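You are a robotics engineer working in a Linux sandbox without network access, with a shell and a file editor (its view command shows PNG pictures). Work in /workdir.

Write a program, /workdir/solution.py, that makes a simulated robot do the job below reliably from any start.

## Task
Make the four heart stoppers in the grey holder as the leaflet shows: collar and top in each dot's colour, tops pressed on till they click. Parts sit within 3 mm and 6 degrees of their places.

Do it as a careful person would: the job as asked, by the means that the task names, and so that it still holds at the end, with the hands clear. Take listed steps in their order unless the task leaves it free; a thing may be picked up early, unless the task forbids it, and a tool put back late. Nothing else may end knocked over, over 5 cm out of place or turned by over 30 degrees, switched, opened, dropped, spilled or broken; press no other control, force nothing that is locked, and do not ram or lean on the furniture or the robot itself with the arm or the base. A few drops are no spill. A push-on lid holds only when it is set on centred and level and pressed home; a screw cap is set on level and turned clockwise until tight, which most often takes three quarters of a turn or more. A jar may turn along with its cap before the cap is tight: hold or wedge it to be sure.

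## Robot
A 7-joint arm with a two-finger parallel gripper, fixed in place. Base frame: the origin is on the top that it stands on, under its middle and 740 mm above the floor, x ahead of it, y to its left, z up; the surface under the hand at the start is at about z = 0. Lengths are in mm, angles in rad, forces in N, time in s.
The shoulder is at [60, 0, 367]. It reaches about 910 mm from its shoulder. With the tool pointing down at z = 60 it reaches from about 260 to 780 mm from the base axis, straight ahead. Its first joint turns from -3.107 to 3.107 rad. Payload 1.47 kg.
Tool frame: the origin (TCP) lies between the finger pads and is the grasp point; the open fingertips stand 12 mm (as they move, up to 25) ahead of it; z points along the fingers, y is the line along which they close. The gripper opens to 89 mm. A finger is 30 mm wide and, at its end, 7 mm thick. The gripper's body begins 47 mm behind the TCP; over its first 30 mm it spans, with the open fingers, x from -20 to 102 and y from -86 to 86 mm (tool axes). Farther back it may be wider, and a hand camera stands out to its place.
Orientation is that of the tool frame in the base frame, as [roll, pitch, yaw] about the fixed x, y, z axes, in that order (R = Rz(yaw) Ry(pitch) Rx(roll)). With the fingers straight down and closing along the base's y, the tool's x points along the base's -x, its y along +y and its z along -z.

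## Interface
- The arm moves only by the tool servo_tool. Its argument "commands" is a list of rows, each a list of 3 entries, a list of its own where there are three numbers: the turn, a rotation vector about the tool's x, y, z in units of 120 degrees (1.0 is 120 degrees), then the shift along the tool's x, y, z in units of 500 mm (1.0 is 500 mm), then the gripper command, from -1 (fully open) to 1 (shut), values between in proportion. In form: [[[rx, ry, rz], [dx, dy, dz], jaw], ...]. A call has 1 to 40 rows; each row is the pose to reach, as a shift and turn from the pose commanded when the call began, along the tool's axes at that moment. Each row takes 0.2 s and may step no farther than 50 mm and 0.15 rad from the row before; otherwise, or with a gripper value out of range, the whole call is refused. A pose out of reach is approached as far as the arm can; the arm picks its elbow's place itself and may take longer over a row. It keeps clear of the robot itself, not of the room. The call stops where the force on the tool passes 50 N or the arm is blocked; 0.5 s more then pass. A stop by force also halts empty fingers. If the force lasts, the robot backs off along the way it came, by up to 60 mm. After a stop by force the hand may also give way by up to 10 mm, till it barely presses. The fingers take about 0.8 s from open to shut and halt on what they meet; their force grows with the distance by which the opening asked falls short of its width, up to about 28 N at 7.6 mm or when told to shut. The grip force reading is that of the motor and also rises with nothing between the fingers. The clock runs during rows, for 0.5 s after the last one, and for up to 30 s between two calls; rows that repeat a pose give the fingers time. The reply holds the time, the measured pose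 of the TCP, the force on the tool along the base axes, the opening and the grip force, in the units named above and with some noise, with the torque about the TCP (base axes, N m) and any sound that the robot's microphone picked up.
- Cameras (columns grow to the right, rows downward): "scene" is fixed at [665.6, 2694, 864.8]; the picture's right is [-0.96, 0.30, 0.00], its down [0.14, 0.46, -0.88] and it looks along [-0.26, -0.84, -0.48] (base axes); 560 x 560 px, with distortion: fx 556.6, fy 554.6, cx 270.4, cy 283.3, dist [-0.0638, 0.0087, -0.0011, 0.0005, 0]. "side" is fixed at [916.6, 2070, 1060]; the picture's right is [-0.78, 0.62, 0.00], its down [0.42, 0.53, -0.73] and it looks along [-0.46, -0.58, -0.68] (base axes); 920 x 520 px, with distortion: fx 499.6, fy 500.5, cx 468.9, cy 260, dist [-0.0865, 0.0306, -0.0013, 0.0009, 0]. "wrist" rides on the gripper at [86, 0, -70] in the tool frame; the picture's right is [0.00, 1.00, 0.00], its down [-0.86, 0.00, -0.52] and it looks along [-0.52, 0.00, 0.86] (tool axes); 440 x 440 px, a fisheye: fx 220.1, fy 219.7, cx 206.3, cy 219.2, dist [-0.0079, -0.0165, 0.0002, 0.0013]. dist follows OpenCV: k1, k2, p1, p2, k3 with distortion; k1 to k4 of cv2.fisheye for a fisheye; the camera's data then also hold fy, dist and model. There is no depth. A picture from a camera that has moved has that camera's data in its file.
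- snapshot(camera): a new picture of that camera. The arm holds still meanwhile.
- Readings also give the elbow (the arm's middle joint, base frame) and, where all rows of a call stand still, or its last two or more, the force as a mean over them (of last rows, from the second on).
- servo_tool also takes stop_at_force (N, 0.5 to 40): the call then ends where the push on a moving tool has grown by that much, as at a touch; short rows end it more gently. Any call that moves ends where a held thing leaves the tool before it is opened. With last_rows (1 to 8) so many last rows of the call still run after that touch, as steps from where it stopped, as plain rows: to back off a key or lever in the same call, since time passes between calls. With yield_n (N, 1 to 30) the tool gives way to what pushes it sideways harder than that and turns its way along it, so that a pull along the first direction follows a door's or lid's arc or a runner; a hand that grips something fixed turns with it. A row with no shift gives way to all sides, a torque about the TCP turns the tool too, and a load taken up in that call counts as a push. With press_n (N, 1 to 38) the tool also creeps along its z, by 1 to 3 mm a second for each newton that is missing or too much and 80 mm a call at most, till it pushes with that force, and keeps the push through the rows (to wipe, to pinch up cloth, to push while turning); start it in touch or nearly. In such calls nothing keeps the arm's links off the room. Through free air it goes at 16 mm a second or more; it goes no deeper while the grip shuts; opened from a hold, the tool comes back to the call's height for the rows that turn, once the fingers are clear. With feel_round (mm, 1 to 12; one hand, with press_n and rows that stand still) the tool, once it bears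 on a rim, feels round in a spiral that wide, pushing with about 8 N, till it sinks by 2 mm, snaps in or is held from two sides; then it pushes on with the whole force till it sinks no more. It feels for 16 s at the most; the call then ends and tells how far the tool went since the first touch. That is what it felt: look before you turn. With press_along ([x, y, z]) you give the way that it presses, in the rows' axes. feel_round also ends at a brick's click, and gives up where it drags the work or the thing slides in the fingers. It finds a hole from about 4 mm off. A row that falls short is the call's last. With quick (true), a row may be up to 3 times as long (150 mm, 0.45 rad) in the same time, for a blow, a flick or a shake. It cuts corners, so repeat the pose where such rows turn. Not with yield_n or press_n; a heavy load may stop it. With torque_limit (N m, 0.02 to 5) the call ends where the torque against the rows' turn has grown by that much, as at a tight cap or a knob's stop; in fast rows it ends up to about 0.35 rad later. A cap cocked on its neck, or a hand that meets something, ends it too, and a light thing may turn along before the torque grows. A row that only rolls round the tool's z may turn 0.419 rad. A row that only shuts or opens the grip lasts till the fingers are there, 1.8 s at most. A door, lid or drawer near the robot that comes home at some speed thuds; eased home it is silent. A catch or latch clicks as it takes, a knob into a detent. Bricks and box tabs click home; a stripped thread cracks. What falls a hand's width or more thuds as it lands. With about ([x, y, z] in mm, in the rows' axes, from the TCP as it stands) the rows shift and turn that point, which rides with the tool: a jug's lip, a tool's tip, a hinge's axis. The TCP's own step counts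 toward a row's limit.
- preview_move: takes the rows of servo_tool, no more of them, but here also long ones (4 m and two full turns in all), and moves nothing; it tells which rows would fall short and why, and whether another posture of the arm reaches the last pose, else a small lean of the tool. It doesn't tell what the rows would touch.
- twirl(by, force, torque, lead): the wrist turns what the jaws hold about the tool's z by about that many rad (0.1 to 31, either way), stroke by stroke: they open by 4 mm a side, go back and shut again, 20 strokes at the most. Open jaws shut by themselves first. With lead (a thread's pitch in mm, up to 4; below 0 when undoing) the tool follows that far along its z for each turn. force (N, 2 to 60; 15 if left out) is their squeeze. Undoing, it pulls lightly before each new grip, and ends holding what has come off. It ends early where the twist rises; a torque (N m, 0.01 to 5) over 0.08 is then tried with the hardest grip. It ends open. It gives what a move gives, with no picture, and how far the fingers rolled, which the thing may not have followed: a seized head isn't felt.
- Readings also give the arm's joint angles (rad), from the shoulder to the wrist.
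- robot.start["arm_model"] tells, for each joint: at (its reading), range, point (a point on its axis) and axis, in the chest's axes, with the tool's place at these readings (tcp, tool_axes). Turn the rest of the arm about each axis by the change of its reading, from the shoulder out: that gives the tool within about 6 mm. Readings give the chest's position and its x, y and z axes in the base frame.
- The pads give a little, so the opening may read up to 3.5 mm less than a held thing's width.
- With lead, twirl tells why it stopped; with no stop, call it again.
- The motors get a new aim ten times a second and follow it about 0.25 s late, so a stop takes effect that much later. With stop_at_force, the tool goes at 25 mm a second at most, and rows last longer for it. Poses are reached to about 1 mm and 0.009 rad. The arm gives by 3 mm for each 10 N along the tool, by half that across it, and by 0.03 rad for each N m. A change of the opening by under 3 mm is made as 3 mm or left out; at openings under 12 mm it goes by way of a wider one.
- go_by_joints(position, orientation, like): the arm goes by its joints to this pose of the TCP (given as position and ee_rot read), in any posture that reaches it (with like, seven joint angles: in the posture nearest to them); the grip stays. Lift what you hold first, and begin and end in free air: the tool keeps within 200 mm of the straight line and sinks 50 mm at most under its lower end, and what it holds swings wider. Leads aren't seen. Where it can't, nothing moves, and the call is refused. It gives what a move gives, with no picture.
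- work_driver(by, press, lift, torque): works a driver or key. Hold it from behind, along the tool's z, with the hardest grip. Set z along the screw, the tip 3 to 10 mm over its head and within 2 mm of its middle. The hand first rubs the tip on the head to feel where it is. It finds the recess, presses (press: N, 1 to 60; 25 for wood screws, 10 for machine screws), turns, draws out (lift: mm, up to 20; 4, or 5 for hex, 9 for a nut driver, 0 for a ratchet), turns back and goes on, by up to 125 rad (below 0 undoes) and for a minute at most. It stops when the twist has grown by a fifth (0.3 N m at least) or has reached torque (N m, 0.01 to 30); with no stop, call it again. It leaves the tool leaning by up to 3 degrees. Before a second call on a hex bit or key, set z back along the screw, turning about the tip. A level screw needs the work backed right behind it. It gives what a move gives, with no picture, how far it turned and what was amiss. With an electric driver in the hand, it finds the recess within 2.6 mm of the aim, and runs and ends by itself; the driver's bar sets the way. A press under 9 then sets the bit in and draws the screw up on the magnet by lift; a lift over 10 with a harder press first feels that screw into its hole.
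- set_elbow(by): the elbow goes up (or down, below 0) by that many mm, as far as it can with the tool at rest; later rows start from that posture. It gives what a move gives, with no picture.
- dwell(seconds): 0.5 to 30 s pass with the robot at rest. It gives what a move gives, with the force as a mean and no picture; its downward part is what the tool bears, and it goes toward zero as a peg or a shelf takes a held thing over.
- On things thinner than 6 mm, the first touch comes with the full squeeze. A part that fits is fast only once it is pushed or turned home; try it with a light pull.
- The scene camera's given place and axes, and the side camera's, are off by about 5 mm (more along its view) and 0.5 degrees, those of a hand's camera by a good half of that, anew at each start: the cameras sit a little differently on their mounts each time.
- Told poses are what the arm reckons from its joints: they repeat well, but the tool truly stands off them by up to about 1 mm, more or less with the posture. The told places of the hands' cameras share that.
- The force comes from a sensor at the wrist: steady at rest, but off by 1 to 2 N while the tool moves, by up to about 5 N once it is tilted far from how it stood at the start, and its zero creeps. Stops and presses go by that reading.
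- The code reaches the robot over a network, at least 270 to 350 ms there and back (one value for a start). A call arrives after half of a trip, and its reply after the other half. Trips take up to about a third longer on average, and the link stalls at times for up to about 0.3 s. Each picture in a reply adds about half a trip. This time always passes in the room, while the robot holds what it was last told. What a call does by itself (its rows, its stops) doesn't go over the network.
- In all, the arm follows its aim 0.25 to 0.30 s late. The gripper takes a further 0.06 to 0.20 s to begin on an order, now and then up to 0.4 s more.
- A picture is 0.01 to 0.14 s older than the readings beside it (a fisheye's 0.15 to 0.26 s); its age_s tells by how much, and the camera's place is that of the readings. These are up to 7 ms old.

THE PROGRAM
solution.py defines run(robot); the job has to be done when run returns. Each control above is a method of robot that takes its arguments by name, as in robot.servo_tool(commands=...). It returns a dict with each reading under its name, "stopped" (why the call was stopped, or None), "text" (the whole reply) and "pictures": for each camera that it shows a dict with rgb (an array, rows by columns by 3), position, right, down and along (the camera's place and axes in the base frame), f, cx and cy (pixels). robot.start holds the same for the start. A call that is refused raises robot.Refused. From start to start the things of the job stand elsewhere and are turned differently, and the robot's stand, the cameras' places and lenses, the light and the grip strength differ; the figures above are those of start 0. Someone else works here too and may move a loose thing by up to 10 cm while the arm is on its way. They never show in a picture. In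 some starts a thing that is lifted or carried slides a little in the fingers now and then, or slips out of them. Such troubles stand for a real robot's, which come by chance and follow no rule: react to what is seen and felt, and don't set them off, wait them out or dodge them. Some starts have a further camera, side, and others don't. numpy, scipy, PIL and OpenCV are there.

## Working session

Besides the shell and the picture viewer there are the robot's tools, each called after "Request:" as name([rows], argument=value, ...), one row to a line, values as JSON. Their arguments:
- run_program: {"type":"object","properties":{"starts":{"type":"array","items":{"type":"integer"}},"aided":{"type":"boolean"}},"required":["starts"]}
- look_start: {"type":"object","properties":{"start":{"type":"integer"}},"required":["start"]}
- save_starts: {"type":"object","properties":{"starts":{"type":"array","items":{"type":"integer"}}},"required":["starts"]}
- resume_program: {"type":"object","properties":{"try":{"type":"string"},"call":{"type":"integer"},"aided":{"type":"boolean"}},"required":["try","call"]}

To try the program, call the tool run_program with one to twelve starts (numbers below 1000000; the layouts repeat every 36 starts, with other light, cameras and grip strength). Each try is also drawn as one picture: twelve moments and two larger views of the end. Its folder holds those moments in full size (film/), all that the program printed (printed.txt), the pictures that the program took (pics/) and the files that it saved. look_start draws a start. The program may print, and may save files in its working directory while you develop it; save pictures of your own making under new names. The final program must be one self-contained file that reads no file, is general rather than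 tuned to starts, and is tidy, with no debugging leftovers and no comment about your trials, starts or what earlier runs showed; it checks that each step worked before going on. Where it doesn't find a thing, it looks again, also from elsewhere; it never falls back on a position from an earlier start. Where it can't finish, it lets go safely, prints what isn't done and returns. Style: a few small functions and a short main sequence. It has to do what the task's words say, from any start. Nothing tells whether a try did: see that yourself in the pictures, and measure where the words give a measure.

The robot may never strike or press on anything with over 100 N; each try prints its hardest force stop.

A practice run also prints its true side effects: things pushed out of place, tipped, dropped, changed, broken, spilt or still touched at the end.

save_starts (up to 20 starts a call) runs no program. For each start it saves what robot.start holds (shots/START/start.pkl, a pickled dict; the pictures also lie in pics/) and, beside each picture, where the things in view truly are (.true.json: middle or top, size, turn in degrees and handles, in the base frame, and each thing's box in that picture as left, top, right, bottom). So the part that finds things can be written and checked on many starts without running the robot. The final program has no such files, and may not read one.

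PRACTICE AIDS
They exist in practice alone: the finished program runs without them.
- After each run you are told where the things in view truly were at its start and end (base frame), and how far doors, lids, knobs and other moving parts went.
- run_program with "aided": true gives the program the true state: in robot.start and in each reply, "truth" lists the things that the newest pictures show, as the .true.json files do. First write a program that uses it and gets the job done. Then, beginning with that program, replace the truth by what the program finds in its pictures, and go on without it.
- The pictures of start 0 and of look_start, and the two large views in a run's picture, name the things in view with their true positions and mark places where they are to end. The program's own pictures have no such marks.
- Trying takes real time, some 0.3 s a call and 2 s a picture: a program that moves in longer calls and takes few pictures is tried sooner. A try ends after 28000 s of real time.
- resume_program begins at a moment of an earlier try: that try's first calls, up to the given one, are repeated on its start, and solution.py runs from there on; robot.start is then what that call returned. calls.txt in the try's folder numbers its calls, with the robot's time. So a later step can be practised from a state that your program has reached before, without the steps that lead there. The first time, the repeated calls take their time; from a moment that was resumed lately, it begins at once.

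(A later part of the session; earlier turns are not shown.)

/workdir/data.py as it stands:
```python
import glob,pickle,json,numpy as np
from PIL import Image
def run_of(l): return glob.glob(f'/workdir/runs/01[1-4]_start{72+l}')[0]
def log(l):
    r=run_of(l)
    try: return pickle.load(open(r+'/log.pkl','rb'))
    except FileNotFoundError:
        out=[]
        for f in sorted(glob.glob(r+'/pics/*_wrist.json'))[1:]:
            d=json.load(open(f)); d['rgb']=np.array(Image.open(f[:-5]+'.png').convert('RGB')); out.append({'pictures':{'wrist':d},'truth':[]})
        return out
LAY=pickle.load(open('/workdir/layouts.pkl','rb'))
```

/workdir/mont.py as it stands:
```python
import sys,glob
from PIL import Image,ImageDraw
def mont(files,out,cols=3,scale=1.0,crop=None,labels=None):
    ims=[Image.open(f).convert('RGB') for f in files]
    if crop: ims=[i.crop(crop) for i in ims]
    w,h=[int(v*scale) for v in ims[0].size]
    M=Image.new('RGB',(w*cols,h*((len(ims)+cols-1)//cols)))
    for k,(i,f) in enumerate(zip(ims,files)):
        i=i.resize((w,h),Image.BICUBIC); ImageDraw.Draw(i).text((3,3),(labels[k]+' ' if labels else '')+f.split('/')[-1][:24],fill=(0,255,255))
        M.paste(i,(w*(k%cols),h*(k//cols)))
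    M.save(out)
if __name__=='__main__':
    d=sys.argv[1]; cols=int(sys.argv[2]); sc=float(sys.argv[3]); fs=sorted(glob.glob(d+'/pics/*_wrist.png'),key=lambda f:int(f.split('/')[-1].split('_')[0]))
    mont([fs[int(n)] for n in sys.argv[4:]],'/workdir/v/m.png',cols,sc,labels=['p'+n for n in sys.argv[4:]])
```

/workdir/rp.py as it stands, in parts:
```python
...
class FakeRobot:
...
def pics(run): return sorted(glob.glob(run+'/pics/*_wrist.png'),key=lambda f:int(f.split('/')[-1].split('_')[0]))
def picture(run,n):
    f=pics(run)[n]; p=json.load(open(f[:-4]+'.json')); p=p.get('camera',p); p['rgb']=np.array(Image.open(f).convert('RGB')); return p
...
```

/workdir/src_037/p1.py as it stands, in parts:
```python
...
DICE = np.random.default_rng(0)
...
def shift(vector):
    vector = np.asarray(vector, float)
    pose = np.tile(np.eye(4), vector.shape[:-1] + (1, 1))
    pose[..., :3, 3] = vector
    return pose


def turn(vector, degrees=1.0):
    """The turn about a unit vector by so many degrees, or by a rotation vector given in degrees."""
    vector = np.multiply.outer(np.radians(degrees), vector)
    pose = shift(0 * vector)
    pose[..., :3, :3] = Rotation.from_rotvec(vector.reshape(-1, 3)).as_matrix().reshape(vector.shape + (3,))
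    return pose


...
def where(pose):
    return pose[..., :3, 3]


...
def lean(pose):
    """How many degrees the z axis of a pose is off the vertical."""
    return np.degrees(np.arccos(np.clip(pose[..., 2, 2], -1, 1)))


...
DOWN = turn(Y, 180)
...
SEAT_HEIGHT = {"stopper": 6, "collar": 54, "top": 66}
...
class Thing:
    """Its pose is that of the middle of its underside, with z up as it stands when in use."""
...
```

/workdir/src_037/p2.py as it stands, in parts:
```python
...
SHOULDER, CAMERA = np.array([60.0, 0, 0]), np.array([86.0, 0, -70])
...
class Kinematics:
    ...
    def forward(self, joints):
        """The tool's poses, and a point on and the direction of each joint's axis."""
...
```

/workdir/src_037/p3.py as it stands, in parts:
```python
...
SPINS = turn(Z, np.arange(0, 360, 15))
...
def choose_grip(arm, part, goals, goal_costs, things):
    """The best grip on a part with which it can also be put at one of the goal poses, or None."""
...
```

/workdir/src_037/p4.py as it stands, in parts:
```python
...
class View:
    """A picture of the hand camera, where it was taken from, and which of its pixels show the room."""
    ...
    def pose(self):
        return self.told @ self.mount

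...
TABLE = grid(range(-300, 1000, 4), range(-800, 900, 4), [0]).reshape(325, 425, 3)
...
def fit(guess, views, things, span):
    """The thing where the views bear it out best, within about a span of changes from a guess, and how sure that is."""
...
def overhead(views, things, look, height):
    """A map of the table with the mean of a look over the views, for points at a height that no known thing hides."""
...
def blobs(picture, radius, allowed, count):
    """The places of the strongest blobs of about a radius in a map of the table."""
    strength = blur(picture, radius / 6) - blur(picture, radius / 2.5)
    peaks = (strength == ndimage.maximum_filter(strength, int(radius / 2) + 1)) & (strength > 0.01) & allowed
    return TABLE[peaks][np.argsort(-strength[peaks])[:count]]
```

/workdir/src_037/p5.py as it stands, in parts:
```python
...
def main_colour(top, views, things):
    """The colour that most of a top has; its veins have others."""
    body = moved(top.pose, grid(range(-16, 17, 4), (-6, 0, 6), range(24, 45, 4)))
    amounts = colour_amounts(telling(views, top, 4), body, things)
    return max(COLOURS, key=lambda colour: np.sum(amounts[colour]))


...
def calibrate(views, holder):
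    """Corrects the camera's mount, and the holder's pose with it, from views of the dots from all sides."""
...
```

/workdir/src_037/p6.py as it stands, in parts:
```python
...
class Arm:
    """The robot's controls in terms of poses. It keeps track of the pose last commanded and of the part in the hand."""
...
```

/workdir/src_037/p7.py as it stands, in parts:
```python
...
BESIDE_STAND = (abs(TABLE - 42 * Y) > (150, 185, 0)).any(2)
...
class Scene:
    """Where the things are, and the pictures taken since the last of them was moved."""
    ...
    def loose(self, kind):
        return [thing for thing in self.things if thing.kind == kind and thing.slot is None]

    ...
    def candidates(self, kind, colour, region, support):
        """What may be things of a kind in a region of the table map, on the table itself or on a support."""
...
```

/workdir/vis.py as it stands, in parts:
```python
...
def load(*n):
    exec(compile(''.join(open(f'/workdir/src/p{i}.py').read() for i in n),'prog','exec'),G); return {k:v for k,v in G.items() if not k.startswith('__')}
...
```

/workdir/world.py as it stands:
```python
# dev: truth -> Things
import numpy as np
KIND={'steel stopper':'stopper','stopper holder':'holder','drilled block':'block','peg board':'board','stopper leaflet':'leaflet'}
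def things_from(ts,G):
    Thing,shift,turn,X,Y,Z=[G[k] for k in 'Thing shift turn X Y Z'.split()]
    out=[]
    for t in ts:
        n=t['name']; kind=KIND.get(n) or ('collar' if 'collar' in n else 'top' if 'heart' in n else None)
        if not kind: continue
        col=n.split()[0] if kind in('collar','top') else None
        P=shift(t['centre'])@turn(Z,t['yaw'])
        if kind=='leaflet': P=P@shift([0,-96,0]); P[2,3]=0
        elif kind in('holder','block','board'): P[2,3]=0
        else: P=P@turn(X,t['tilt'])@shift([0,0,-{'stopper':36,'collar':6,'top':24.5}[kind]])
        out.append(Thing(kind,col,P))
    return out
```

View /workdir/v/m.png

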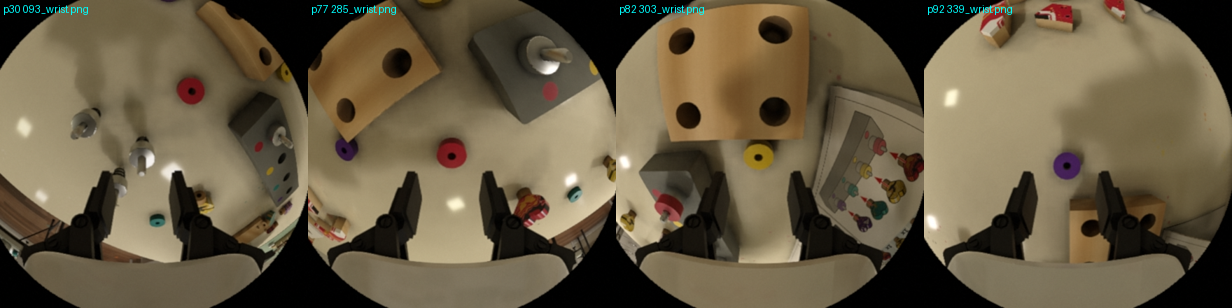

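```bash
cd /workdir && export OMP_NUM_THREADS=1 OPENBLAS_NUM_THREADS=1; python - <<'E'
from rp import *
np.set_printoptions(precision=0,suppress=True,linewidth=200)
run='runs/038_start271'
P=pics(run)
for n,f in enumerate(P):
    p=json.load(open(f[:-4]+'.json')); p=p.get('camera',p)
    pos=np.array(p['position'])
    if 90<n<98: print(n,f.split('/')[-1],pos,np.round(p['along'],2).tolist())
E
sed -n 330,352p runs/038_start271/calls.txt | tr '\n' ';'; python mont.py runs/038_start271 4 0.7 92 93 94 95
```

```text
91 337_wrist.png [771. 365. 229.] [-0.01, -0.02, -1.0]
92 339_wrist.png [785. 381. 184.] [-0.01, -0.02, -1.0]
93 348_wrist.png [345. 237. 400.] [0.23, -0.46, -0.86]
94 350_wrist.png [150. 359. 399.] [0.46, -0.23, -0.86]
95 352_wrist.png [292. 289. 399.] [0.32, -0.41, -0.85]
96 355_wrist.png [392. 163. 399.] [0.11, -0.5, -0.86]
97 357_wrist.png [430.   7. 399.] [-0.12, -0.51, -0.85]
330 885.0 s snapshot;331 887.5 s go_by_joints;332 887.8 s snapshot;333 889.5 s go_by_joints;334 889.9 s snapshot;335 892.4 s go_by_joints;336 892.7 s snapshot;337 916.3 s go_by_joints;338 916.6 s snapshot;339 920.6 s go_by_joints;340 920.9 s snapshot;341 935.5 s go_by_joints;342 938.1 s go_by_joints;343 938.4 s snapshot;344 941.4 s go_by_joints;345 941.7 s snapshot;346 960.2 s go_by_joints;347 960.5 s snapshot;348 962.9 s go_by_joints;349 965.0 s go_by_joints;350 965.3 s snapshot;351 979.0 s servo_tool;352 980.5 s servo_tool;
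```

View /workdir/v/m.png

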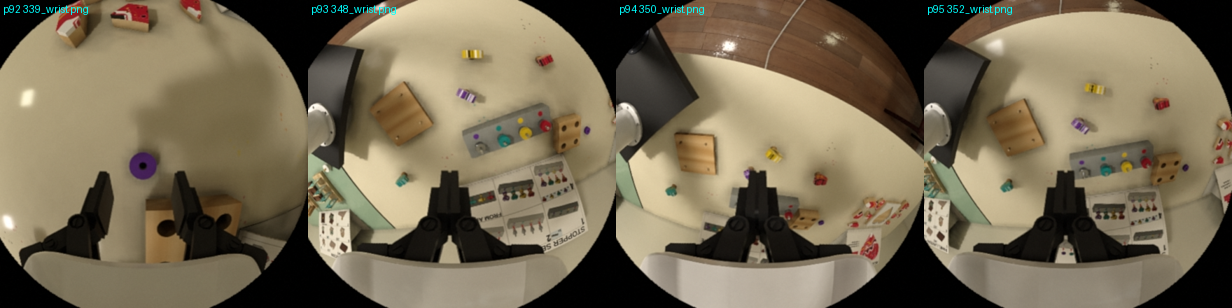

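```bash
cd /workdir && ls runs/038_start271/pics | head -8 | tr '\n' ' '; echo; grep -c snapshot runs/038_start271/calls.txt; awk '/snapshot/{n++} {print $0, "snap#" n}' runs/038_start271/calls.txt | awk '{split($NF,a,"#"); if (a[2]>=90 && a[2]<=96) print}' | tr '\n' ';'; cat runs/038_start271/pics/339_wrist.json; cat runs/038_start271/printed.txt | head -5
```

```text
000_scene.json 000_scene.png 000_side.json 000_side.png 000_wrist.json 000_wrist.png 005_wrist.json 005_wrist.png 
309
293 811.2 s snapshot snap#90;294 814.3 s servo_tool snap#90;295 817.2 s go_by_joints snap#90;296 817.5 s snapshot snap#91;297 820.9 s servo_tool snap#91;298 821.2 s snapshot snap#92;299 826.3 s servo_tool snap#92;300 828.4 s servo_tool snap#92;301 830.4 s servo_tool snap#92;302 833.7 s servo_tool snap#92;303 835.0 s servo_tool snap#92;304 837.0 s servo_tool snap#92;305 839.0 s go_by_joints snap#92;306 841.6 s go_by_joints snap#92;307 841.9 s snapshot snap#93;308 844.0 s go_by_joints snap#93;309 844.3 s snapshot snap#94;310 846.9 s go_by_joints snap#94;311 847.1 s snapshot snap#95;312 848.9 s go_by_joints snap#95;313 849.2 s snapshot snap#96;314 851.1 s go_by_joints snap#96;{"position": [785.3, 380.6, 183.7], "right": [0.7086, -0.7056, 0.0036], "down": [-0.7055, -0.7084, 0.0211], "along": [-0.0123, -0.0175, -0.9998], "f": 220.1, "cx": 206.3, "cy": 219.2, "fy": 219.7, "dist": [-0.0079, -0.0165, 0.0002, 0.0013], "model": "fisheye", "age_s": 0.201}Setback: the purple collar could not be gripped
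Setback: none of the parts needed next can be found and gripped
Setback: none of the parts needed next can be found and gripped
Setback: none of the parts needed next can be found and gripped
Setback: none of the parts needed next can be found and gripped
```

```bash
cd /workdir && export OMP_NUM_THREADS=1 OPENBLAS_NUM_THREADS=1; cat > t78.py <<'E'
import sys
from rp import *
from data import LAY
from world import things_from
np.set_printoptions(precision=2,suppress=True,linewidth=200)
start=pickle.load(open('shots/19/start.pkl','rb'))
arm=Arm(FakeRobot(start)); print(np.array(start['arm_model']['range']).T)
K=arm.model
# greatest reach
q=DICE.uniform(K.low-0.1,K.high+0.1,(400000,7)); q[:,[0,2,4,6]]=0
d=norm(where(K.forward(q)[0])-[60,0,367],axis=1); i=d.argmax(); print('max reach',d[i],q[i])
holder=Thing('holder',None,shift([552,167,0])@turn(Z,-131))
def reach(kind,pose0):
    out=[]
    for r in range(800,900,5):
        p=Thing(kind,'red',shift(SHOULDER)@turn(Z,22)@shift(r*X)@pose0)
        goals=shift([450,-50,0])@SPINS[::2] if p.upright else np.array([shift([450,-50,0])@s@pose0 for s in SPINS[::2]])
        g=choose_grip(arm,p,goals,np.zeros(len(goals)),[p])
        if g is None: break
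        out=(r,round(g.cost,1),int(g.width),round(float(lean(p.pose@g.hold@DOWN))),g.joints)
    return out
print('collar',reach('collar',np.eye(4)))
print('stopper',reach('stopper',np.eye(4)))
for a in (0,45,90): print('top up',a,reach('top',turn(Z,a)))
for a in range(0,360,45): print('top lying',a,reach('top',turn(Z,a)@shift(10*Z)@turn(X,93)@shift(-24.5*Z)))
for a in range(0,360,45): print('stopper lying',a,reach('stopper',turn(Z,a)@shift(14*Z)@turn(X,77)@shift(-41*Z)))
print('start radii')
R=sorted([(round(float(np.hypot(t['centre'][0]-60,t['centre'][1]))),l,t['name']) for l in range(36) for t in LAY[l] if any(k in t['name'] for k in('collar','heart','steel'))],reverse=True)
print(R[:30]); print(len(R),[sum(r[0]>x for r in R) for x in (700,730,760,790)])
E
python t78.py
```

```text
[[-3.05 -2.02 -3.05 -0.05 -3.05 -1.66 -3.05]
 [ 3.05  2.06  3.05  3.16  3.05  3.11  3.05]]
max reach 907.2978648206844 [ 0.   -0.22  0.    0.39  0.    0.08  0.  ]
collar (850, np.float64(8.3), 30, 50, array([ 0.47,  1.16,  0.06,  1.14,  1.34, -0.12, -1.31]))
stopper (865, np.float64(10.7), 8, 50, array([ 0.38,  1.05,  0.  ,  1.34,  0.  , -0.12, -0.  ]))
top up 0 (870, np.float64(11.0), 18, 50, array([ 0.38,  1.07,  0.  ,  1.36,  0.  , -0.17, -0.  ]))
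top up 45 (830, np.float64(11.0), 18, 60, array([ 0.26,  1.15, -0.2 ,  1.08,  1.57,  0.94, -2.01]))
top up 90 (855, np.float64(10.2), 48, 50, array([ 0.38,  1.08,  0.  ,  1.36,  0.  , -0.18, -0.  ]))
top lying 0 (850, np.float64(7.7), 49, 50, array([ 0.32,  1.13,  0.24,  1.27,  0.77, -0.19, -0.86]))
top lying 45 (850, np.float64(15.4), 54, 58, array([ 0.26,  1.12,  0.2 ,  1.13,  1.97,  0.18, -2.23]))
top lying 90 (840, np.float64(7.3), 48, 47, array([ 0.38,  1.09,  0.  ,  1.37,  0.  , -0.14, -0.  ]))
top lying 135 (850, np.float64(16.1), 54, 58, array([ 0.51,  1.13, -0.21,  1.13, -1.96,  0.17,  2.24]))
top lying 180 (850, np.float64(8.2), 49, 50, array([ 0.45,  1.13, -0.24,  1.27, -0.77, -0.19,  0.86]))
top lying 225 (845, np.float64(12.6), 54, 52, array([ 0.08,  1.17,  0.53,  1.32,  0.54, -0.17, -1.15]))
top lying 270 (865, np.float64(11.0), 48, 53, array([ 0.17,  1.29,  0.69,  1.07,  1.17, -0.42, -1.68]))
top lying 315 (845, np.float64(12.4), 54, 52, array([ 0.69,  1.17, -0.53,  1.32, -0.56, -0.17,  1.17]))
stopper lying 0 (845, np.float64(12.0), 8, 46, array([ 0.53,  1.08, -0.2 ,  1.21, -0.98,  0.3 , -0.61]))
stopper lying 45 (840, np.float64(13.3), 8, 51, array([ 0.24,  1.15,  0.34,  1.15,  1.33, -0.13, -0.7 ]))
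stopper lying 90 (880, np.float64(17.6), 19, 53, array([ 0.46,  1.2 ,  0.09,  0.95,  2.  , -0.14, -2.01]))
stopper lying 135 (840, np.float64(13.8), 8, 51, array([ 0.53,  1.15, -0.35,  1.15, -1.32, -0.13,  0.7 ]))
stopper lying 180 (845, np.float64(11.9), 8, 46, array([0.25, 1.08, 0.17, 1.21, 1.01, 0.32, 0.59]))
stopper lying 225 (875, np.float64(14.0), 8, 49, array([ 0.33,  1.1 ,  0.05,  1.17, -1.47,  0.17, -0.62]))
stopper lying 270 (875, np.float64(12.9), 8, 47, array([ 0.39,  1.09,  0.  ,  1.35,  0.04, -0.12, -0.04]))
stopper lying 315 (875, np.float64(13.8), 8, 49, array([0.41, 1.1 , 0.  , 1.17, 1.42, 0.14, 0.63]))
start radii
[(844, 7, 'steel stopper'), (819, 31, 'yellow heart top'), (819, 8, 'teal heart top'), (816, 31, 'purple heart top'), (813, 20, 'steel stopper'), (804, 35, 'steel stopper'), (801, 19, 'purple collar'), (799, 1, 'yellow collar'), (798, 35, 'yellow collar'), (797, 7, 'steel stopper'), (792, 32, 'steel stopper'), (777, 13, 'steel stopper'), (775, 20, 'purple collar'), (774, 22, 'steel stopper'), (774, 21, 'steel stopper'), (771, 17, 'yellow collar'), (769, 28, 'teal collar'), (766, 15, 'steel stopper'), (760, 18, 'teal collar'), (760, 2, 'teal collar'), (756, 15, 'steel stopper'), (755, 1, 'steel stopper'), (754, 23, 'yellow heart top'), (753, 23, 'teal heart top'), (749, 16, 'teal collar'), (740, 10, 'teal collar'), (733, 21, 'steel stopper'), (733, 7, 'yellow collar'), (732, 22, 'steel stopper'), (730, 20, 'steel stopper')]
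432 [41, 29, 18, 11]
```

Request:
run_program(starts=[325,326,327,329,330,331], aided=false)

```text
start 325: the program ran to its end; ended at 2332 s after 778 calls; force stops 0; side effects: none; picture: runs/039_start325/film.png
truly, at the start (base frame, mm): stopper holder middle [159.0, 384.0, 20.0], turned -91.0 degrees; steel stopper middle [412.0, 668.0, 36.0], turned -169.0 degrees; red collar middle [-47.0, 510.0, 6.0], turned -72.0 degrees; steel stopper middle [259.0, 499.0, 36.0], turned 112.0 degrees; yellow collar middle [259.0, 774.0, 6.0], turned -90.0 degrees; steel stopper middle [81.0, 537.0, 36.0], turned 37.0 degrees; teal collar middle [292.0, 350.0, 6.0], turned -128.0 degrees; steel stopper middle [87.0, 422.0, 36.0], turned -77.0 degrees; purple collar middle [121.0, 654.0, 6.0], turned 12.0 degrees; red heart top middle [215.0, 184.0, 26.0], turned 37.0 degrees; yellow heart top middle [31.0, 394.0, 10.0], turned -123.0 degrees; teal heart top middle [301.0, 145.0, 10.0], turned -43.0 degrees; purple heart top middle [260.0, 245.0, 16.0], turned 11.0 degrees; drilled block middle [243.0, 615.0, 19.0], turned -90.0 degrees; peg board middle [176.0, 167.0, 14.0], turned -91.0 degrees
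truly, at the end (base frame, mm): stopper holder middle [159.0, 384.0, 20.0], turned -91.0 degrees; steel stopper middle [163.0, 290.0, 42.0], turned 68.0 degrees; red collar middle [166.0, 476.0, 60.0], turned -103.0 degrees; steel stopper middle [165.0, 352.0, 42.0], turned 112.0 degrees; yellow collar middle [166.0, 415.0, 60.0], turned -31.0 degrees; steel stopper middle [165.0, 476.0, 42.0], turned 23.0 degrees; teal collar middle [165.0, 352.0, 60.0], turned -128.0 degrees; steel stopper middle [166.0, 414.0, 42.0], turned -95.0 degrees; purple collar middle [163.0, 290.0, 60.0], turned -93.0 degrees; red heart top middle [165.0, 476.0, 91.0], turned -91.0 degrees; yellow heart top middle [166.0, 414.0, 91.0], turned 89.0 degrees; teal heart top middle [165.0, 352.0, 91.0], turned -91.0 degrees; purple heart top middle [163.0, 290.0, 91.0], turned -91.0 degrees; stopper leaflet middle [432.0, 400.0, 133.0], turned -90.0 degrees; peg board middle [176.0, 167.0, 14.0], turned -91.0 degrees; drilled block middle [243.0, 615.0, 19.0], turned -90.0 degrees
Setback: the stopper left the fingers
Setback: the purple top left the fingers
Setback: the teal top left the fingers
Setback: the yellow top left the fingers
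All four heart stoppers are made.

start 326: the program ran to its end; ended at 1765 s after 646 calls; force stops 0; side effects: none; picture: runs/039_start326/film.png
truly, at the start (base frame, mm): stopper holder middle [437.0, 34.0, 20.0], turned -118.0 degrees; steel stopper middle [783.0, 91.0, 36.0], turned 157.0 degrees; red collar middle [501.0, -98.0, 6.0], turned -161.0 degrees; steel stopper middle [438.0, 254.0, 36.0], turned -155.0 degrees; yellow collar middle [614.0, 181.0, 6.0], turned 146.0 degrees; steel stopper middle [624.0, 347.0, 36.0], turned 110.0 degrees; teal collar middle [757.0, 304.0, 6.0], turned 150.0 degrees; steel stopper middle [541.0, -25.0, 36.0], turned -168.0 degrees; purple collar middle [340.0, 166.0, 6.0], turned -13.0 degrees; red heart top middle [298.0, -119.0, 26.0], turned -4.0 degrees; yellow heart top middle [417.0, -191.0, 10.0], turned 14.0 degrees; teal heart top middle [203.0, -228.0, 10.0], turned 1.0 degrees; purple heart top middle [332.0, -298.0, 10.0], turned 46.0 degrees; stopper leaflet middle [652.0, -173.0, 133.0], turned -135.0 degrees; peg board middle [270.0, -109.0, 14.0], turned -134.0 degrees; drilled block middle [677.0, 122.0, 19.0], turned -135.0 degrees
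truly, at the end (base frame, mm): stopper holder middle [437.0, 34.0, 20.0], turned -118.0 degrees; steel stopper middle [457.0, 57.0, 42.0], turned 57.0 degrees; red collar middle [486.0, 113.0, 60.0], turned -155.0 degrees; steel stopper middle [486.0, 113.0, 42.0], turned -168.0 degrees; yellow collar middle [457.0, 57.0, 60.0], turned 104.0 degrees; steel stopper middle [399.0, -52.0, 42.0], turned -8.0 degrees; teal collar middle [429.0, 2.0, 60.0], turned -95.0 degrees; steel stopper middle [428.0, 2.0, 42.0], turned -167.0 degrees; purple collar middle [399.0, -53.0, 60.0], turned -86.0 degrees; red heart top middle [486.0, 113.0, 91.0], turned 62.0 degrees; yellow heart top middle [457.0, 57.0, 91.0], turned 63.0 degrees; teal heart top middle [428.0, 2.0, 91.0], turned 62.0 degrees; purple heart top middle [399.0, -52.0, 91.0], turned 62.0 degrees; peg board middle [270.0, -107.0, 14.0], turned -135.0 degrees; stopper leaflet middle [652.0, -173.0, 133.0], turned -135.0 degrees; drilled block middle [677.0, 122.0, 19.0], turned -135.0 degrees
Setback: the red top could not be gripped
Setback: the teal top left the fingers
Setback: the teal top left the fingers
All four heart stoppers are made.

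start 327: the program ran to its end; ended at 1155 s after 448 calls; force stops 0; side effects: none; picture: runs/039_start327/film.png
truly, at the start (base frame, mm): stopper holder middle [328.0, 289.0, 20.0], turned 19.0 degrees; steel stopper middle [229.0, 406.0, 36.0], turned 3.0 degrees; red collar middle [123.0, 511.0, 6.0], turned -124.0 degrees; steel stopper middle [408.0, 158.0, 36.0], turned -49.0 degrees; yellow collar middle [248.0, 568.0, 6.0], turned 0.0 degrees; steel stopper middle [155.0, 335.0, 36.0], turned 157.0 degrees; teal collar middle [231.0, 477.0, 6.0], turned 153.0 degrees; steel stopper middle [423.0, 591.0, 36.0], turned 16.0 degrees; purple collar middle [176.0, 175.0, 6.0], turned -158.0 degrees; red heart top middle [275.0, -132.0, 15.0], turned 154.0 degrees; yellow heart top middle [419.0, -91.0, 10.0], turned -164.0 degrees; teal heart top middle [307.0, -176.0, 10.0], turned -88.0 degrees; purple heart top middle [312.0, 48.0, 20.0], turned 162.0 degrees; stopper leaflet middle [581.0, 238.0, 133.0], turned -91.0 degrees; peg board middle [252.0, -43.0, 14.0], turned -73.0 degrees
truly, at the end (base frame, mm): stopper holder middle [328.0, 289.0, 20.0], turned 19.0 degrees; steel stopper middle [354.0, 305.0, 42.0], turned -23.0 degrees; red collar middle [237.0, 264.0, 60.0], turned -165.0 degrees; steel stopper middle [296.0, 285.0, 42.0], turned -44.0 degrees; yellow collar middle [296.0, 285.0, 60.0], turned -11.0 degrees; steel stopper middle [413.0, 325.0, 42.0], turned 130.0 degrees; teal collar middle [355.0, 305.0, 60.0], turned 142.0 degrees; steel stopper middle [237.0, 264.0, 42.0], turned 111.0 degrees; purple collar middle [413.0, 325.0, 60.0], turned -109.0 degrees; red heart top middle [237.0, 264.0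, 91.0], turned 18.0 degrees; yellow heart top middle [296.0, 285.0, 91.0], turned -162.0 degrees; teal heart top middle [354.0, 305.0, 91.0], turned 19.0 degrees; purple heart top middle [413.0, 325.0, 91.0], turned 19.0 degrees; stopper leaflet middle [581.0, 238.0, 133.0], turned -91.0 degrees; drilled block middle [393.0, 465.0, 19.0], turned -90.0 degrees; peg board middle [252.0, -43.0, 14.0], turned -73.0 degrees
Setback: the teal top is no longer where it was
All four heart stoppers are made.

start 329: the program ran to its end; ended at 1475 s after 551 calls; force stops 0; side effects: none; picture: runs/039_start329/film.png
truly, at the start (base frame, mm): stopper holder middle [423.0, -51.0, 20.0], turned -145.0 degrees; steel stopper middle [652.0, 39.0, 36.0], turned -19.0 degrees; red collar middle [304.0, 19.0, 6.0], turned 115.0 degrees; steel stopper middle [238.0, 117.0, 36.0], turned 103.0 degrees; yellow collar middle [604.0, 170.0, 6.0], turned 51.0 degrees; steel stopper middle [418.0, 170.0, 36.0], turned 102.0 degrees; teal collar middle [589.0, 256.0, 6.0], turned -74.0 degrees; steel stopper middle [522.0, 264.0, 36.0], turned -55.0 degrees; purple collar middle [407.0, 244.0, 6.0], turned 26.0 degrees; red heart top middle [230.0, -252.0, 10.0], turned 150.0 degrees; yellow heart top middle [271.0, 25.0, 15.0], turned -2.0 degrees; teal heart top middle [115.0, -260.0, 10.0], turned -119.0 degrees; purple heart top middle [182.0, -300.0, 10.0], turned 8.0 degrees; peg board middle [178.0, -160.0, 14.0], turned -140.0 degrees; stopper leaflet middle [520.0, -209.0, 133.0], turned -137.0 degrees
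truly, at the end (base frame, mm): stopper holder middle [423.0, -51.0, 20.0], turned -145.0 degrees; steel stopper middle [401.0, -74.0, 42.0], turned 1.0 degrees; red collar middle [503.0, -3.0, 60.0], turned 91.0 degrees; steel stopper middle [452.0, -39.0, 42.0], turned 62.0 degrees; yellow collar middle [453.0, -39.0, 60.0], turned -4.0 degrees; steel stopper middle [503.0, -3.0, 42.0], turned 78.0 degrees; teal collar middle [402.0, -75.0, 60.0], turned -114.0 degrees; steel stopper middle [351.0, -110.0, 42.0], turned -107.0 degrees; purple collar middle [351.0, -110.0, 60.0], turned -28.0 degrees; red heart top middle [503.0, -3.0, 91.0], turned -144.0 degrees; yellow heart top middle [452.0, -39.0, 91.0], turned -145.0 degrees; teal heart top middle [401.0, -74.0, 91.0], turned -145.0 degrees; purple heart top middle [351.0, -110.0, 91.0], turned -145.0 degrees; stopper leaflet middle [520.0, -209.0, 133.0], turned -137.0 degrees; drilled block middle [571.0, 86.0, 19.0], turned -135.0 degrees; peg board middle [178.0, -160.0, 14.0], turned -140.0 degrees
Setback: the red top left the fingers
Setback: the purple top left the fingers
All four heart stoppers are made.

start 330: the program ran to its end; ended at 2849 s after 1099 calls; force stops 0; side effects: none; picture: runs/039_start330/film.png
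truly, at the start (base frame, mm): stopper holder middle [418.0, 14.0, 20.0], turned 30.0 degrees; steel stopper middle [512.0, 206.0, 36.0], turned -34.0 degrees; red collar middle [268.0, 102.0, 6.0], turned -153.0 degrees; steel stopper middle [656.0, 194.0, 36.0], turned -179.0 degrees; yellow collar middle [386.0, 292.0, 6.0], turned 107.0 degrees; steel stopper middle [558.0, 339.0, 36.0], turned 161.0 degrees; teal collar middle [365.0, 181.0, 6.0], turned 110.0 degrees; steel stopper middle [276.0, 225.0, 36.0], turned -141.0 degrees; purple collar middle [472.0, 292.0, 6.0], turned 56.0 degrees; red heart top middle [286.0, -151.0, 20.0], turned 45.0 degrees; yellow heart top middle [287.0, 129.0, 15.0], turned -86.0 degrees; teal heart top middle [163.0, -90.0, 41.0], turned -123.0 degrees; purple heart top middle [182.0, -234.0, 10.0], turned -50.0 degrees; drilled block middle [607.0, 122.0, 19.0], turned -135.0 degrees; tall poured block middle [709.0, 458.0, 21.0], turned -35.0 degrees
truly, at the end (base frame, mm): stopper holder middle [418.0, 14.0, 20.0], turned 30.0 degrees; steel stopper middle [442.0, 34.0, 42.0], turned -63.0 degrees; red collar middle [335.0, -28.0, 60.0], turned 177.0 degrees; steel stopper middle [335.0, -28.0, 42.0], turned 136.0 degrees; yellow collar middle [388.0, 3.0, 60.0], turned 77.0 degrees; steel stopper middle [388.0, 3.0, 42.0], turned -169.0 degrees; teal collar middle [442.0, 35.0, 60.0], turned 95.0 degrees; steel stopper middle [495.0, 66.0, 42.0], turned -171.0 degrees; purple collar middle [495.0, 66.0, 60.0], turned 12.0 degrees; red heart top middle [335.0, -28.0, 91.0], turned 30.0 degrees; yellow heart top middle [388.0, 3.0, 91.0], turned 30.0 degrees; teal heart top middle [163.0, -90.0, 41.0], turned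 -123.0 degrees; purple heart top middle [495.0, 66.0, 91.0], turned 30.0 degrees; peg board middle [223.0, -97.0, 14.0], turned -138.0 degrees; stopper leaflet middle [599.0, -138.0, 133.0], turned -132.0 degrees
Setback: the teal top is no longer where it was
Setback: the teal top is no longer where it was
Setback: the teal top is no longer where it was
Setback: none of the parts needed next can be found and gripped
Setback: the teal top is no longer where it was
Setback: none of the parts needed next can be found and gripped
Setback: none of the parts needed next can be found and gripped
Setback: none of the parts needed next can be found and gripped
Setback: none of the parts needed next can be found and gripped
Setback: none of the parts needed next can be found and gripped
Setback: none of the parts needed next can be found and gripped
Setback: none of the parts needed next can be found and gripped
Setback: none of the parts needed next can be found and gripped
Setback: none of the parts needed next can be found and gripped
Not done: top at hole 3

start 331: the program ran to its end; ended at 1281 s after 447 calls; force stops 0; side effects: none; picture: runs/039_start331/film.png
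truly, at the start (base frame, mm): stopper holder middle [455.0, -282.0, 20.0], turned 178.0 degrees; steel stopper middle [814.0, -380.0, 36.0], turned 121.0 degrees; red collar middle [410.0, -435.0, 6.0], turned -162.0 degrees; steel stopper middle [256.0, -420.0, 36.0], turned 10.0 degrees; yellow collar middle [760.0, -218.0, 6.0], turned 66.0 degrees; steel stopper middle [746.0, -406.0, 36.0], turned 44.0 degrees; teal collar middle [626.0, -124.0, 6.0], turned -80.0 degrees; steel stopper middle [480.0, -371.0, 36.0], turned -108.0 degrees; purple collar middle [693.0, -263.0, 6.0], turned 141.0 degrees; red heart top middle [91.0, -369.0, 10.0], turned 174.0 degrees; yellow heart top middle [541.0, -167.0, 10.0], turned -164.0 degrees; teal heart top middle [196.0, -253.0, 41.0], turned -162.0 degrees; purple heart top middle [121.0, -433.0, 10.0], turned 67.0 degrees; drilled block middle [665.0, -393.0, 19.0], turned 180.0 degrees; peg board middle [239.0, -295.0, 14.0], turned -177.0 degrees
truly, at the end (base frame, mm): stopper holder middle [456.0, -282.0, 20.0], turned 178.0 degrees; steel stopper middle [425.0, -286.0, 42.0], turned -166.0 degrees; red collar middle [548.0, -292.0, 60.0], turned -136.0 degrees; steel stopper middle [548.0, -291.0, 42.0], turned 38.0 degrees; yellow collar middle [486.0, -290.0, 60.0], turned -26.0 degrees; steel stopper middle [361.0, -284.0, 42.0], turned 132.0 degrees; teal collar middle [425.0, -286.0, 60.0], turned -112.0 degrees; steel stopper middle [486.0, -289.0, 42.0], turned -94.0 degrees; purple collar middle [361.0, -285.0, 60.0], turned 64.0 degrees; red heart top middle [548.0, -291.0, 91.0], turned -2.0 degrees; yellow heart top middle [486.0, -289.0, 91.0], turned -2.0 degrees; teal heart top middle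 [425.0, -286.0, 91.0], turned 178.0 degrees; purple heart top middle [361.0, -284.0, 91.0], turned -2.0 degrees; peg board middle [239.0, -295.0, 14.0], turned -177.0 degrees; stopper leaflet middle [450.0, -582.0, 133.0], turned 180.0 degrees
Setback: the stopper is no longer where it was
All four heart stoppers are made.
```

```bash
cd /workdir && export OMP_NUM_THREADS=1 OPENBLAS_NUM_THREADS=1; python - <<'E'
from rp import *
np.set_printoptions(precision=0,suppress=True,linewidth=200)
run='runs/039_start330'
P=pics(run); print(len(P))
T=np.array([163,-90,41])
for n,f in enumerate(P):
    p=json.load(open(f[:-4]+'.json')); p=p.get('camera',p)
    pos=np.array(p['position']); d=T-pos; a=np.degrees(np.arccos(d@p['along']/norm(d)))
    if norm(d)<300 and a<45: print(n,pos,round(norm(d)),round(a),end=' | ')
E
cat dev.py
```

```text
401
20 [ 211. -264.  210.] 248 39 | 23 [  -0. -252.  178.] 268 12 | 24 [156. -90. 275.] 234 10 | 46 [ 211. -264.  209.] 247 39 | 48 [ 377. -245.  118.] 275 25 | 63 [ 153. -310.  230.] 290 31 | 64 [ 338. -233.  185.] 268 32 | 65 [  52. -341.  136.] 290 26 | 66 [  71. -325.   91.] 257 31 | 89 [ 323. -252.  179.] 266 12 | 90 [390. -89. 179.] 266 12 | 110 [ 134. -166.  260.] 234 10 | 111 [ 324. -251.  178.] 266 12 | 112 [   1. -252.  178.] 267 12 | 113 [201.  54. 261.] 266 12 | 128 [ 323. -252.  178.] 265 12 | 129 [390. -90. 177.] 265 12 | 147 [ 134. -166.  261.] 234 10 | 148 [ 324. -251.  178.] 266 12 | 149 [   0. -252.  178.] 267 12 | 150 [201.  54. 261.] 266 12 | 151 [ 162. -318.  178.] 266 12 | 152 [ 357. -165.  205.] 265 12 | 153 [  24. -134.  268.] 270 13 | 174 [ 133. -167.  260.] 234 10 | 175 [ 323. -252.  177.] 265 12 | 176 [  -7. -251.  187.] 276 13 | 177 [194.  55. 270.] 273 10 | 203 [ 138. -170.  262.] 237 10 | 204 [ 329. -254.  179.]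 271 12 | 205 [   0. -252.  179.] 268 12 | 206 [200.  54. 261.] 266 12 | 207 [ 162. -319.  178.] 267 12 | 208 [ 358. -165.  206.] 266 12 | 209 [  10. -116.  268.] 275 10 | 227 [ 137. -169.  261.] 235 10 | 228 [ 327. -254.  179.] 270 12 | 229 [190.  61. 269.] 275 10 | 230 [ 152. -313.  186.] 266 14 | 248 [ 138. -168.  261.] 235 10 | 249 [ 328. -254.  179.] 271 12 | 250 [194.  60. 272.] 278 10 | 251 [ 154. -312.  189.] 267 15 | 269 [ 139. -169.  263.] 237 10 | 270 [ 328. -253.  181.] 271 12 | 271 [  -3. -254.  175.] 269 11 | 272 [197.  52. 258.] 262 12 | 290 [ 135. -167.  261.] 234 10 | 291 [ 325. -251.  178.] 266 12 | 292 [  -5. -252.  188.] 275 13 | 293 [195.  55. 271.] 273 11 | 313 [ 134. -166.  260.] 234 10 | 314 [ 325. -250.  178.] 266 12 | 315 [194.  62. 272.] 279 10 | 316 [ 155. -310.  190.] 266 15 | 335 [ 140. -169.  264.] 237 11 | 336 [ 329. -253.  181.] 272 12 | 337 [  -0. -253.  177.] 268 12 | 338 [200.  53. 260.] 264 12 | 355 [ 135. -167.  260.] 234 10 | 356 [ 324. -251.  178.] 266 12 | 357 [   0. -253.  178.] 268 12 | 358 [202.  52. 261.] 265 12 | 376 [ 135. -166.  260.] 234 10 | 377 [ 324. -251.  178.] 266 12 | 378 [192.  62. 268.] 275 10 | 379 [ 152. -311.  184.] 263 14 | 397 [ 137. -168.  260.] 234 10 | 398 [ 328. -253.  178.] 269 12 | 399 [192.  60. 270.] 275 10 | 400 [ 153. -311.  186.] 265 15 | 

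# ================================================================ DEV ONLY
import pickle, time, traceback, resource
np.set_printoptions(precision=1, suppress=True, linewidth=200)
_L = open("log.txt", "w"); _S = {"n": 0, "truth": [], "meta": [], "clock": 0, "last": {}}
_KIND = {'steel stopper': 'stopper', 'stopper holder': 'holder', 'drilled block': 'block', 'peg board': 'board'}
def _say(*a): print(f"[{_S['clock']:.0f}s p{_S['n']}]", *a, file=_L, flush=True)
def _centre(t): return where(t.pose @ shift({"stopper": 36, "collar": 6, "top": 24.5, "holder": 20, "block": 19, "board": 14}.get(t.kind, 0) * Z))
def _name(t): return {"top": f"{t.colour} heart top", "collar": f"{t.colour} collar"}.get(t.kind) or {v: k for k, v in _KIND.items()}.get(t.kind)
def _err(t):
    c = [o for o in _S["truth"] if o["name"] == _name(t)]
    s = f"{t} {_centre(t)} lean {lean(t.pose):.0f} sure {t.sureness:.2f}/{t.shown:.0f}"
    if not c: return s
    o = min(c, key=lambda o: norm(np.array(o["centre"]) - _centre(t)))
    return s + f" ERR {_centre(t) - o['centre']} tilt {o['tilt']} dyaw {(bearing(t.pose[:3, 0]) - o['yaw'] + 90) % 180 - 90:.0f}"
class _Proxy:
    def __init__(s, r): s.r = r; s.start = r.start; s.Refused = r.Refused
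    def __getattr__(s, name):
        def call(**k):
            t0 = time.time()
            try: rep = getattr(s.r, name)(**k)
            except s.Refused as e: _say("REFUSED", name, e, k if name != "servo_tool" else ""); raise
            _S["wait"] = _S.get("wait", 0) + time.time() - t0
            if name == "snapshot":
                _S["n"] += 1; _S["truth"] = rep.get("truth") or []
                for o in _S["truth"]:
                    if "steel" not in o["name"] and "poured" not in o["name"]:
                        p = _S["last"].get(o["name"])
                        if p and norm(np.subtract(p, o["centre"])) > 2.5 and not (_S.get("held") and _name(_S["held"]) == o["name"]): _say("   TRUTH moved", o["name"], p, "->", o["centre"], o["tilt"]); _S.update({"leaflet": "MOVED"} if "leaflet" in o["name"] else {})
                        _S["last"][o["name"]] = o["centre"]
            else:
                _S["clock"] = rep["clock"]; _S["calls"] = _S.get("calls", 0) + 1
                _S.setdefault("path", []).append((_S["calls"] + _S["n"], name, rep["clock"], rep["position"], rep["joint angles"], rep["force"], rep["finger_gap"]))
                heard = [l for l in rep["text"].split("\n") if "heard" in l or "out of reach" in l]
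                if rep["stopped"] or heard: _say("   ", name, "call", _S["calls"] + _S["n"], rep["position"], "F", rep["force"], "gap", rep["finger_gap"], (rep["stopped"] or "")[:70 if "as was asked" not in (rep["stopped"] or "") else 20], heard)
            return rep
        return call
def _wrap(owner, name, after=None, before=None):
    g = globals(); f = g[name] if owner is None else getattr(owner, name)
    def w(*a, **k):
        if before: before(*a, **k)
        r = f(*a, **k)
        if after: after(r, *a, **k)
        return r
    g.__setitem__(name, w) if owner is None else setattr(owner, name, w)
def _keep(r, scene):
    a = scene.arm
    _S["meta"].append(dict(n=_S["n"], tool=a.pose, gap=a.gap, mount=a.mount.copy(), joints=a.joints, truth=_S["truth"], load=-1 if a.load else None,
                           things=[(t.kind, t.colour, t.pose, t.slot) for t in scene.things + [a.load] * bool(a.load)]))
_wrap(Scene, "look", _keep)
_wrap(Scene, "survey", lambda r, s: _say("survey done: spots", len(s.spots), "clutter", [t.middle[:2].astype(int).tolist() for t in s.loose("clutter")], "mount", where(s.arm.mount), s.colours), lambda s: _say("SURVEY", s.due))
_wrap(Scene, "sits", lambda r, s, p, k: _say("  sits", p, p.slot, r, _S["fit"]))
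def _fitted(r, g, *a): _S["fit"] = _err(r) + f" by {r.middle - g.middle}" if g.slot is not None else None
_wrap(None, "fit", _fitted)
_wrap(Scene, "search", lambda r, s, kind, colour=None, **k: _say("  find", kind, colour, [f"{_centre(t)} l{lean(t.pose):.0f} {t.sureness:.2f}" for t in r]))
_wrap(Scene, "refit", lambda r, s, t, *a: _say("  refit", _err(r), "by", r.middle - t.middle) if not (a[1:] == (3,) and r.sureness > 0.7 * SURE[t.kind] and (t.kind != "holder" or not s.arm.load)) and r.shown > 0 else None)
_wrap(None, "study", lambda r, s, t: _say("  study", _err(t)))
def _pick(s, p, g): _S["held"] = p; _S["last"].pop(_name(p), 0); _say("PICK", p, p.middle, f"cost {g.cost:.1f} width {g.width}/{g.opening} tilt {lean(p.pose @ g.hold @ DOWN):.0f}", g.joints)
_wrap(None, "pick", lambda r, s, p, g: _say("  gap", s.arm.gap), _pick)
def _pre(s): _S["hold"] = inv(s.arm.grip.hold) @ shift(MIDDLE[s.arm.load.kind] * Z)
def _post(r, s):
    h = inv(s.arm.grip.hold) @ shift(MIDDLE[s.arm.load.kind] * Z); e = _err(s.arm.load)
    _say("  load", e, "by", where(h) - where(_S["hold"]))
_wrap(None, "see_slide", _post, _pre)
_wrap(None, "set_down", None, lambda s, g: _say("SET DOWN", where(g), f"lean {lean(g):.0f} tool tilt {lean(g @ s.arm.grip.hold @ DOWN):.0f}"))
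_wrap(None, "put_in", None, lambda s, g, k: _say("PUT IN", k, where(g), f"tool tilt {lean(g @ s.arm.grip.hold @ DOWN):.0f}"))
_wrap(None, "thread", lambda r, s, g: _say("  threaded", f"{height_over(s.arm, g):.1f}", (where(s.arm.load.pose) - where(g))[:2]))
_wrap(None, "press", None, lambda s, t: _say("PRESS", t))
_init = Setback.__init__
Setback.__init__ = lambda s, m: (_say("SETBACK", m), _init(s, m))[1]
_run = run
def run(robot):
    t0 = time.time()
    try: _run(_Proxy(robot))
    except Exception: traceback.print_exc(); traceback.print_exc(file=_L)
    print(f"real {time.time() - t0:.0f} wait {_S.get('wait', 0):.0f} cpu {time.process_time():.0f} pics {_S['n']} clock {_S['clock']} MB {resource.getrusage(0).ru_maxrss // 1024} leaflet {_S.get('leaflet', 'still')}")
    _L.flush(); pickle.dump(_S["meta"], open("meta.pkl", "wb")); pickle.dump(_S["path"], open("path.pkl", "wb"))
```

```bash
cd /workdir && python mont.py runs/039_start330 3 1.0 23 24 89 90 110 113
```

```text
(no output)
```

View /workdir/v/m.png

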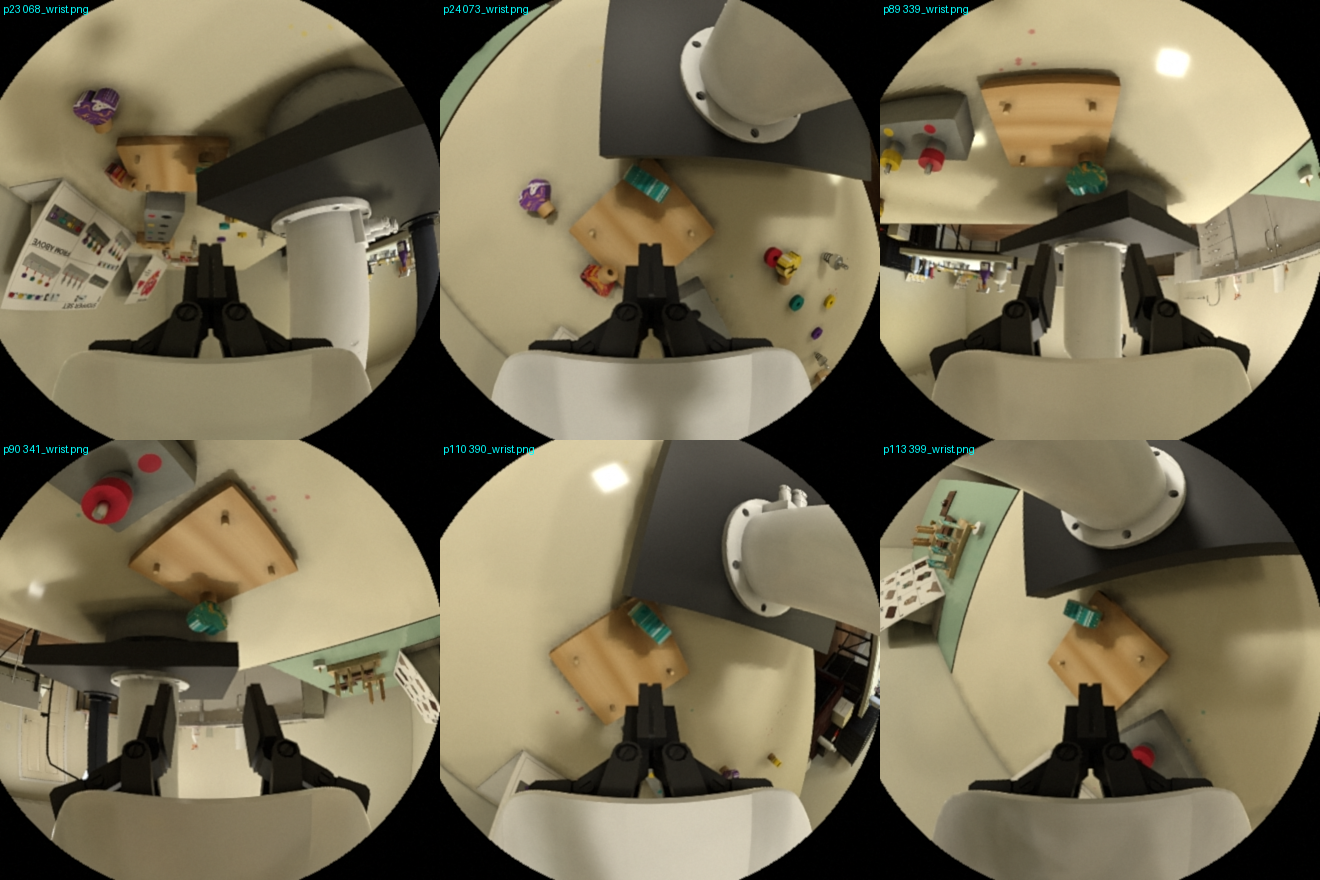

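```bash
cd /workdir && export OMP_NUM_THREADS=1 OPENBLAS_NUM_THREADS=1; cat > rq.py <<'E'
# replay of runs without meta.pkl
from rp import *
from data import LAY
from world import things_from
np.set_printoptions(precision=1,suppress=True,linewidth=200)
def camera_in_tool(layout):
    s=pickle.load(open(f'shots/{layout}/start.pkl','rb')); T=shift(s['position']); T[:3,:3]=Rotation.from_euler('xyz',s['ee_rot']).as_matrix()
    return inv(T)@View(s['pictures']['wrist'],T,89,np.eye(4)).told
def raw_view(run,n,gap,mount,C):
    p=picture(run,n); told=shift(p['position']); told[:3,:3]=Rotation.from_matrix(np.transpose([p['right'],p['down'],p['along']])).as_matrix()
    v=View(p,told@inv(C),gap,mount); v.rgb=p['rgb']; return v
def raw_scene(run):
    l=int(run.split('start')[-1])%36
    arm=Arm(FakeRobot(pickle.load(open(f'shots/{l}/start.pkl','rb')))); sc=Scene(arm)
    sc.things+=things_from(LAY[l],globals()); sc.holder=sc.loose('holder')[0]
    return sc,camera_in_tool(l)
E
cat > t79.py <<'E'
from rq import *
import rp
run='runs/039_start330'
sc,C=raw_scene(run); mount=sc.arm.mount
V=[raw_view(run,n,0,mount,C) for n in range(1,16)]
calibrate(V,sc.holder); print('mount',where(mount),sc.holder.middle)
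top=[t for t in sc.things if t.kind=='top' and t.colour=='teal'][0]
sc.things=[t for t in sc.things if t.kind not in SEAT_HEIGHT]
print([(str(t),t.middle) for t in sc.things])
for ns,gap in (([89,90],45),([128,129],45),([110,111,112,113],0),([152,153],0)):
    sc.views=[raw_view(run,n,gap,mount,C) for n in ns]
    f=fit(top,sc.views,sc.things,(3,3,0,0,0,6)); print(ns,'truth fit',f.middle,f.sureness,f.shown)
    for v in sc.views:
        g=fit(top,[v],sc.things,(1,1,0,0,0,2)); print('    one',round(g.sureness,2),round(g.shown))
    print('  main',main_colour(top,sc.views,sc.things))
    region = BESIDE_STAND & (norm((TABLE - top.middle)[..., :2], axis=2) < 40)
    for sup in (None,sc.loose('board')[0]):
        c=sc.candidates('top','teal',region,sup); print('  ',sup,[(t.middle,round(t.sureness,2),round(float(lean(t.pose)))) for t in c[:3]])
        pic=overhead(sc.views,[t for t in sc.things if t.kind!='board'],'teal',24+16*bool(sup)); print('      blobs',blobs(pic,24,norm((TABLE-top.middle)[...,:2],axis=2)<90,3).tolist())
E
python t79.py
```

```text
mount [-2.1  0.5 -4.2] [417.6  13.9  20. ]
[('stand', array([0., 0., 0.])), ('holder', array([417.6,  13.9,  20. ])), ('board', array([223., -97.,   8.])), ('leaflet', array([527.7, -73.8,   0. ])), ('block', array([607., 122.,  19.]))]
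[89, 90] truth fit [163.8 -89.8  41. ] 0.654816531390365 427.1001171992292
    one 0.56 214
    one 0.64 217
  main teal
   None []
      blobs [[124.0, -72.0, 0.0]]
   board []
      blobs [[144.0, -80.0, 0.0]]
[128, 129] truth fit [163.4 -90.   41. ] 0.6405639645853693 427.35954500148085
    one 0.59 217
    one 0.67 214
  main teal
   None []
      blobs [[124.0, -72.0, 0.0]]
   board []
      blobs [[144.0, -80.0, 0.0]]
[110, 111, 112, 113] truth fit [162.3 -90.3  41. ] 0.5974519001314977 694.7054643097033
    one 0.65 192
    one 0.61 216
    one 0.24 103
    one 0.57 185
  main teal
   None []
      blobs [[124.0, -56.0, 0.0]]
   board [(array([162.3, -90.2,  40.5]), np.float64(0.62), 0), (array([162.3, -90.2,  40.5]), np.float64(0.62), 0), (array([156.7, -91.2,  50.9]), np.float64(0.36), 101)]
      blobs [[160.0, -84.0, 0.0]]
[152, 153] truth fit [162.6 -90.1  41. ] 0.5804588632787957 259.1011297478991
    one 0.58 217
    one 0.46 36
  main teal
   None []
      blobs [[120.0, -72.0, 0.0], [204.0, -76.0, 0.0]]
   board []
      blobs [[144.0, -80.0, 0.0]]
```

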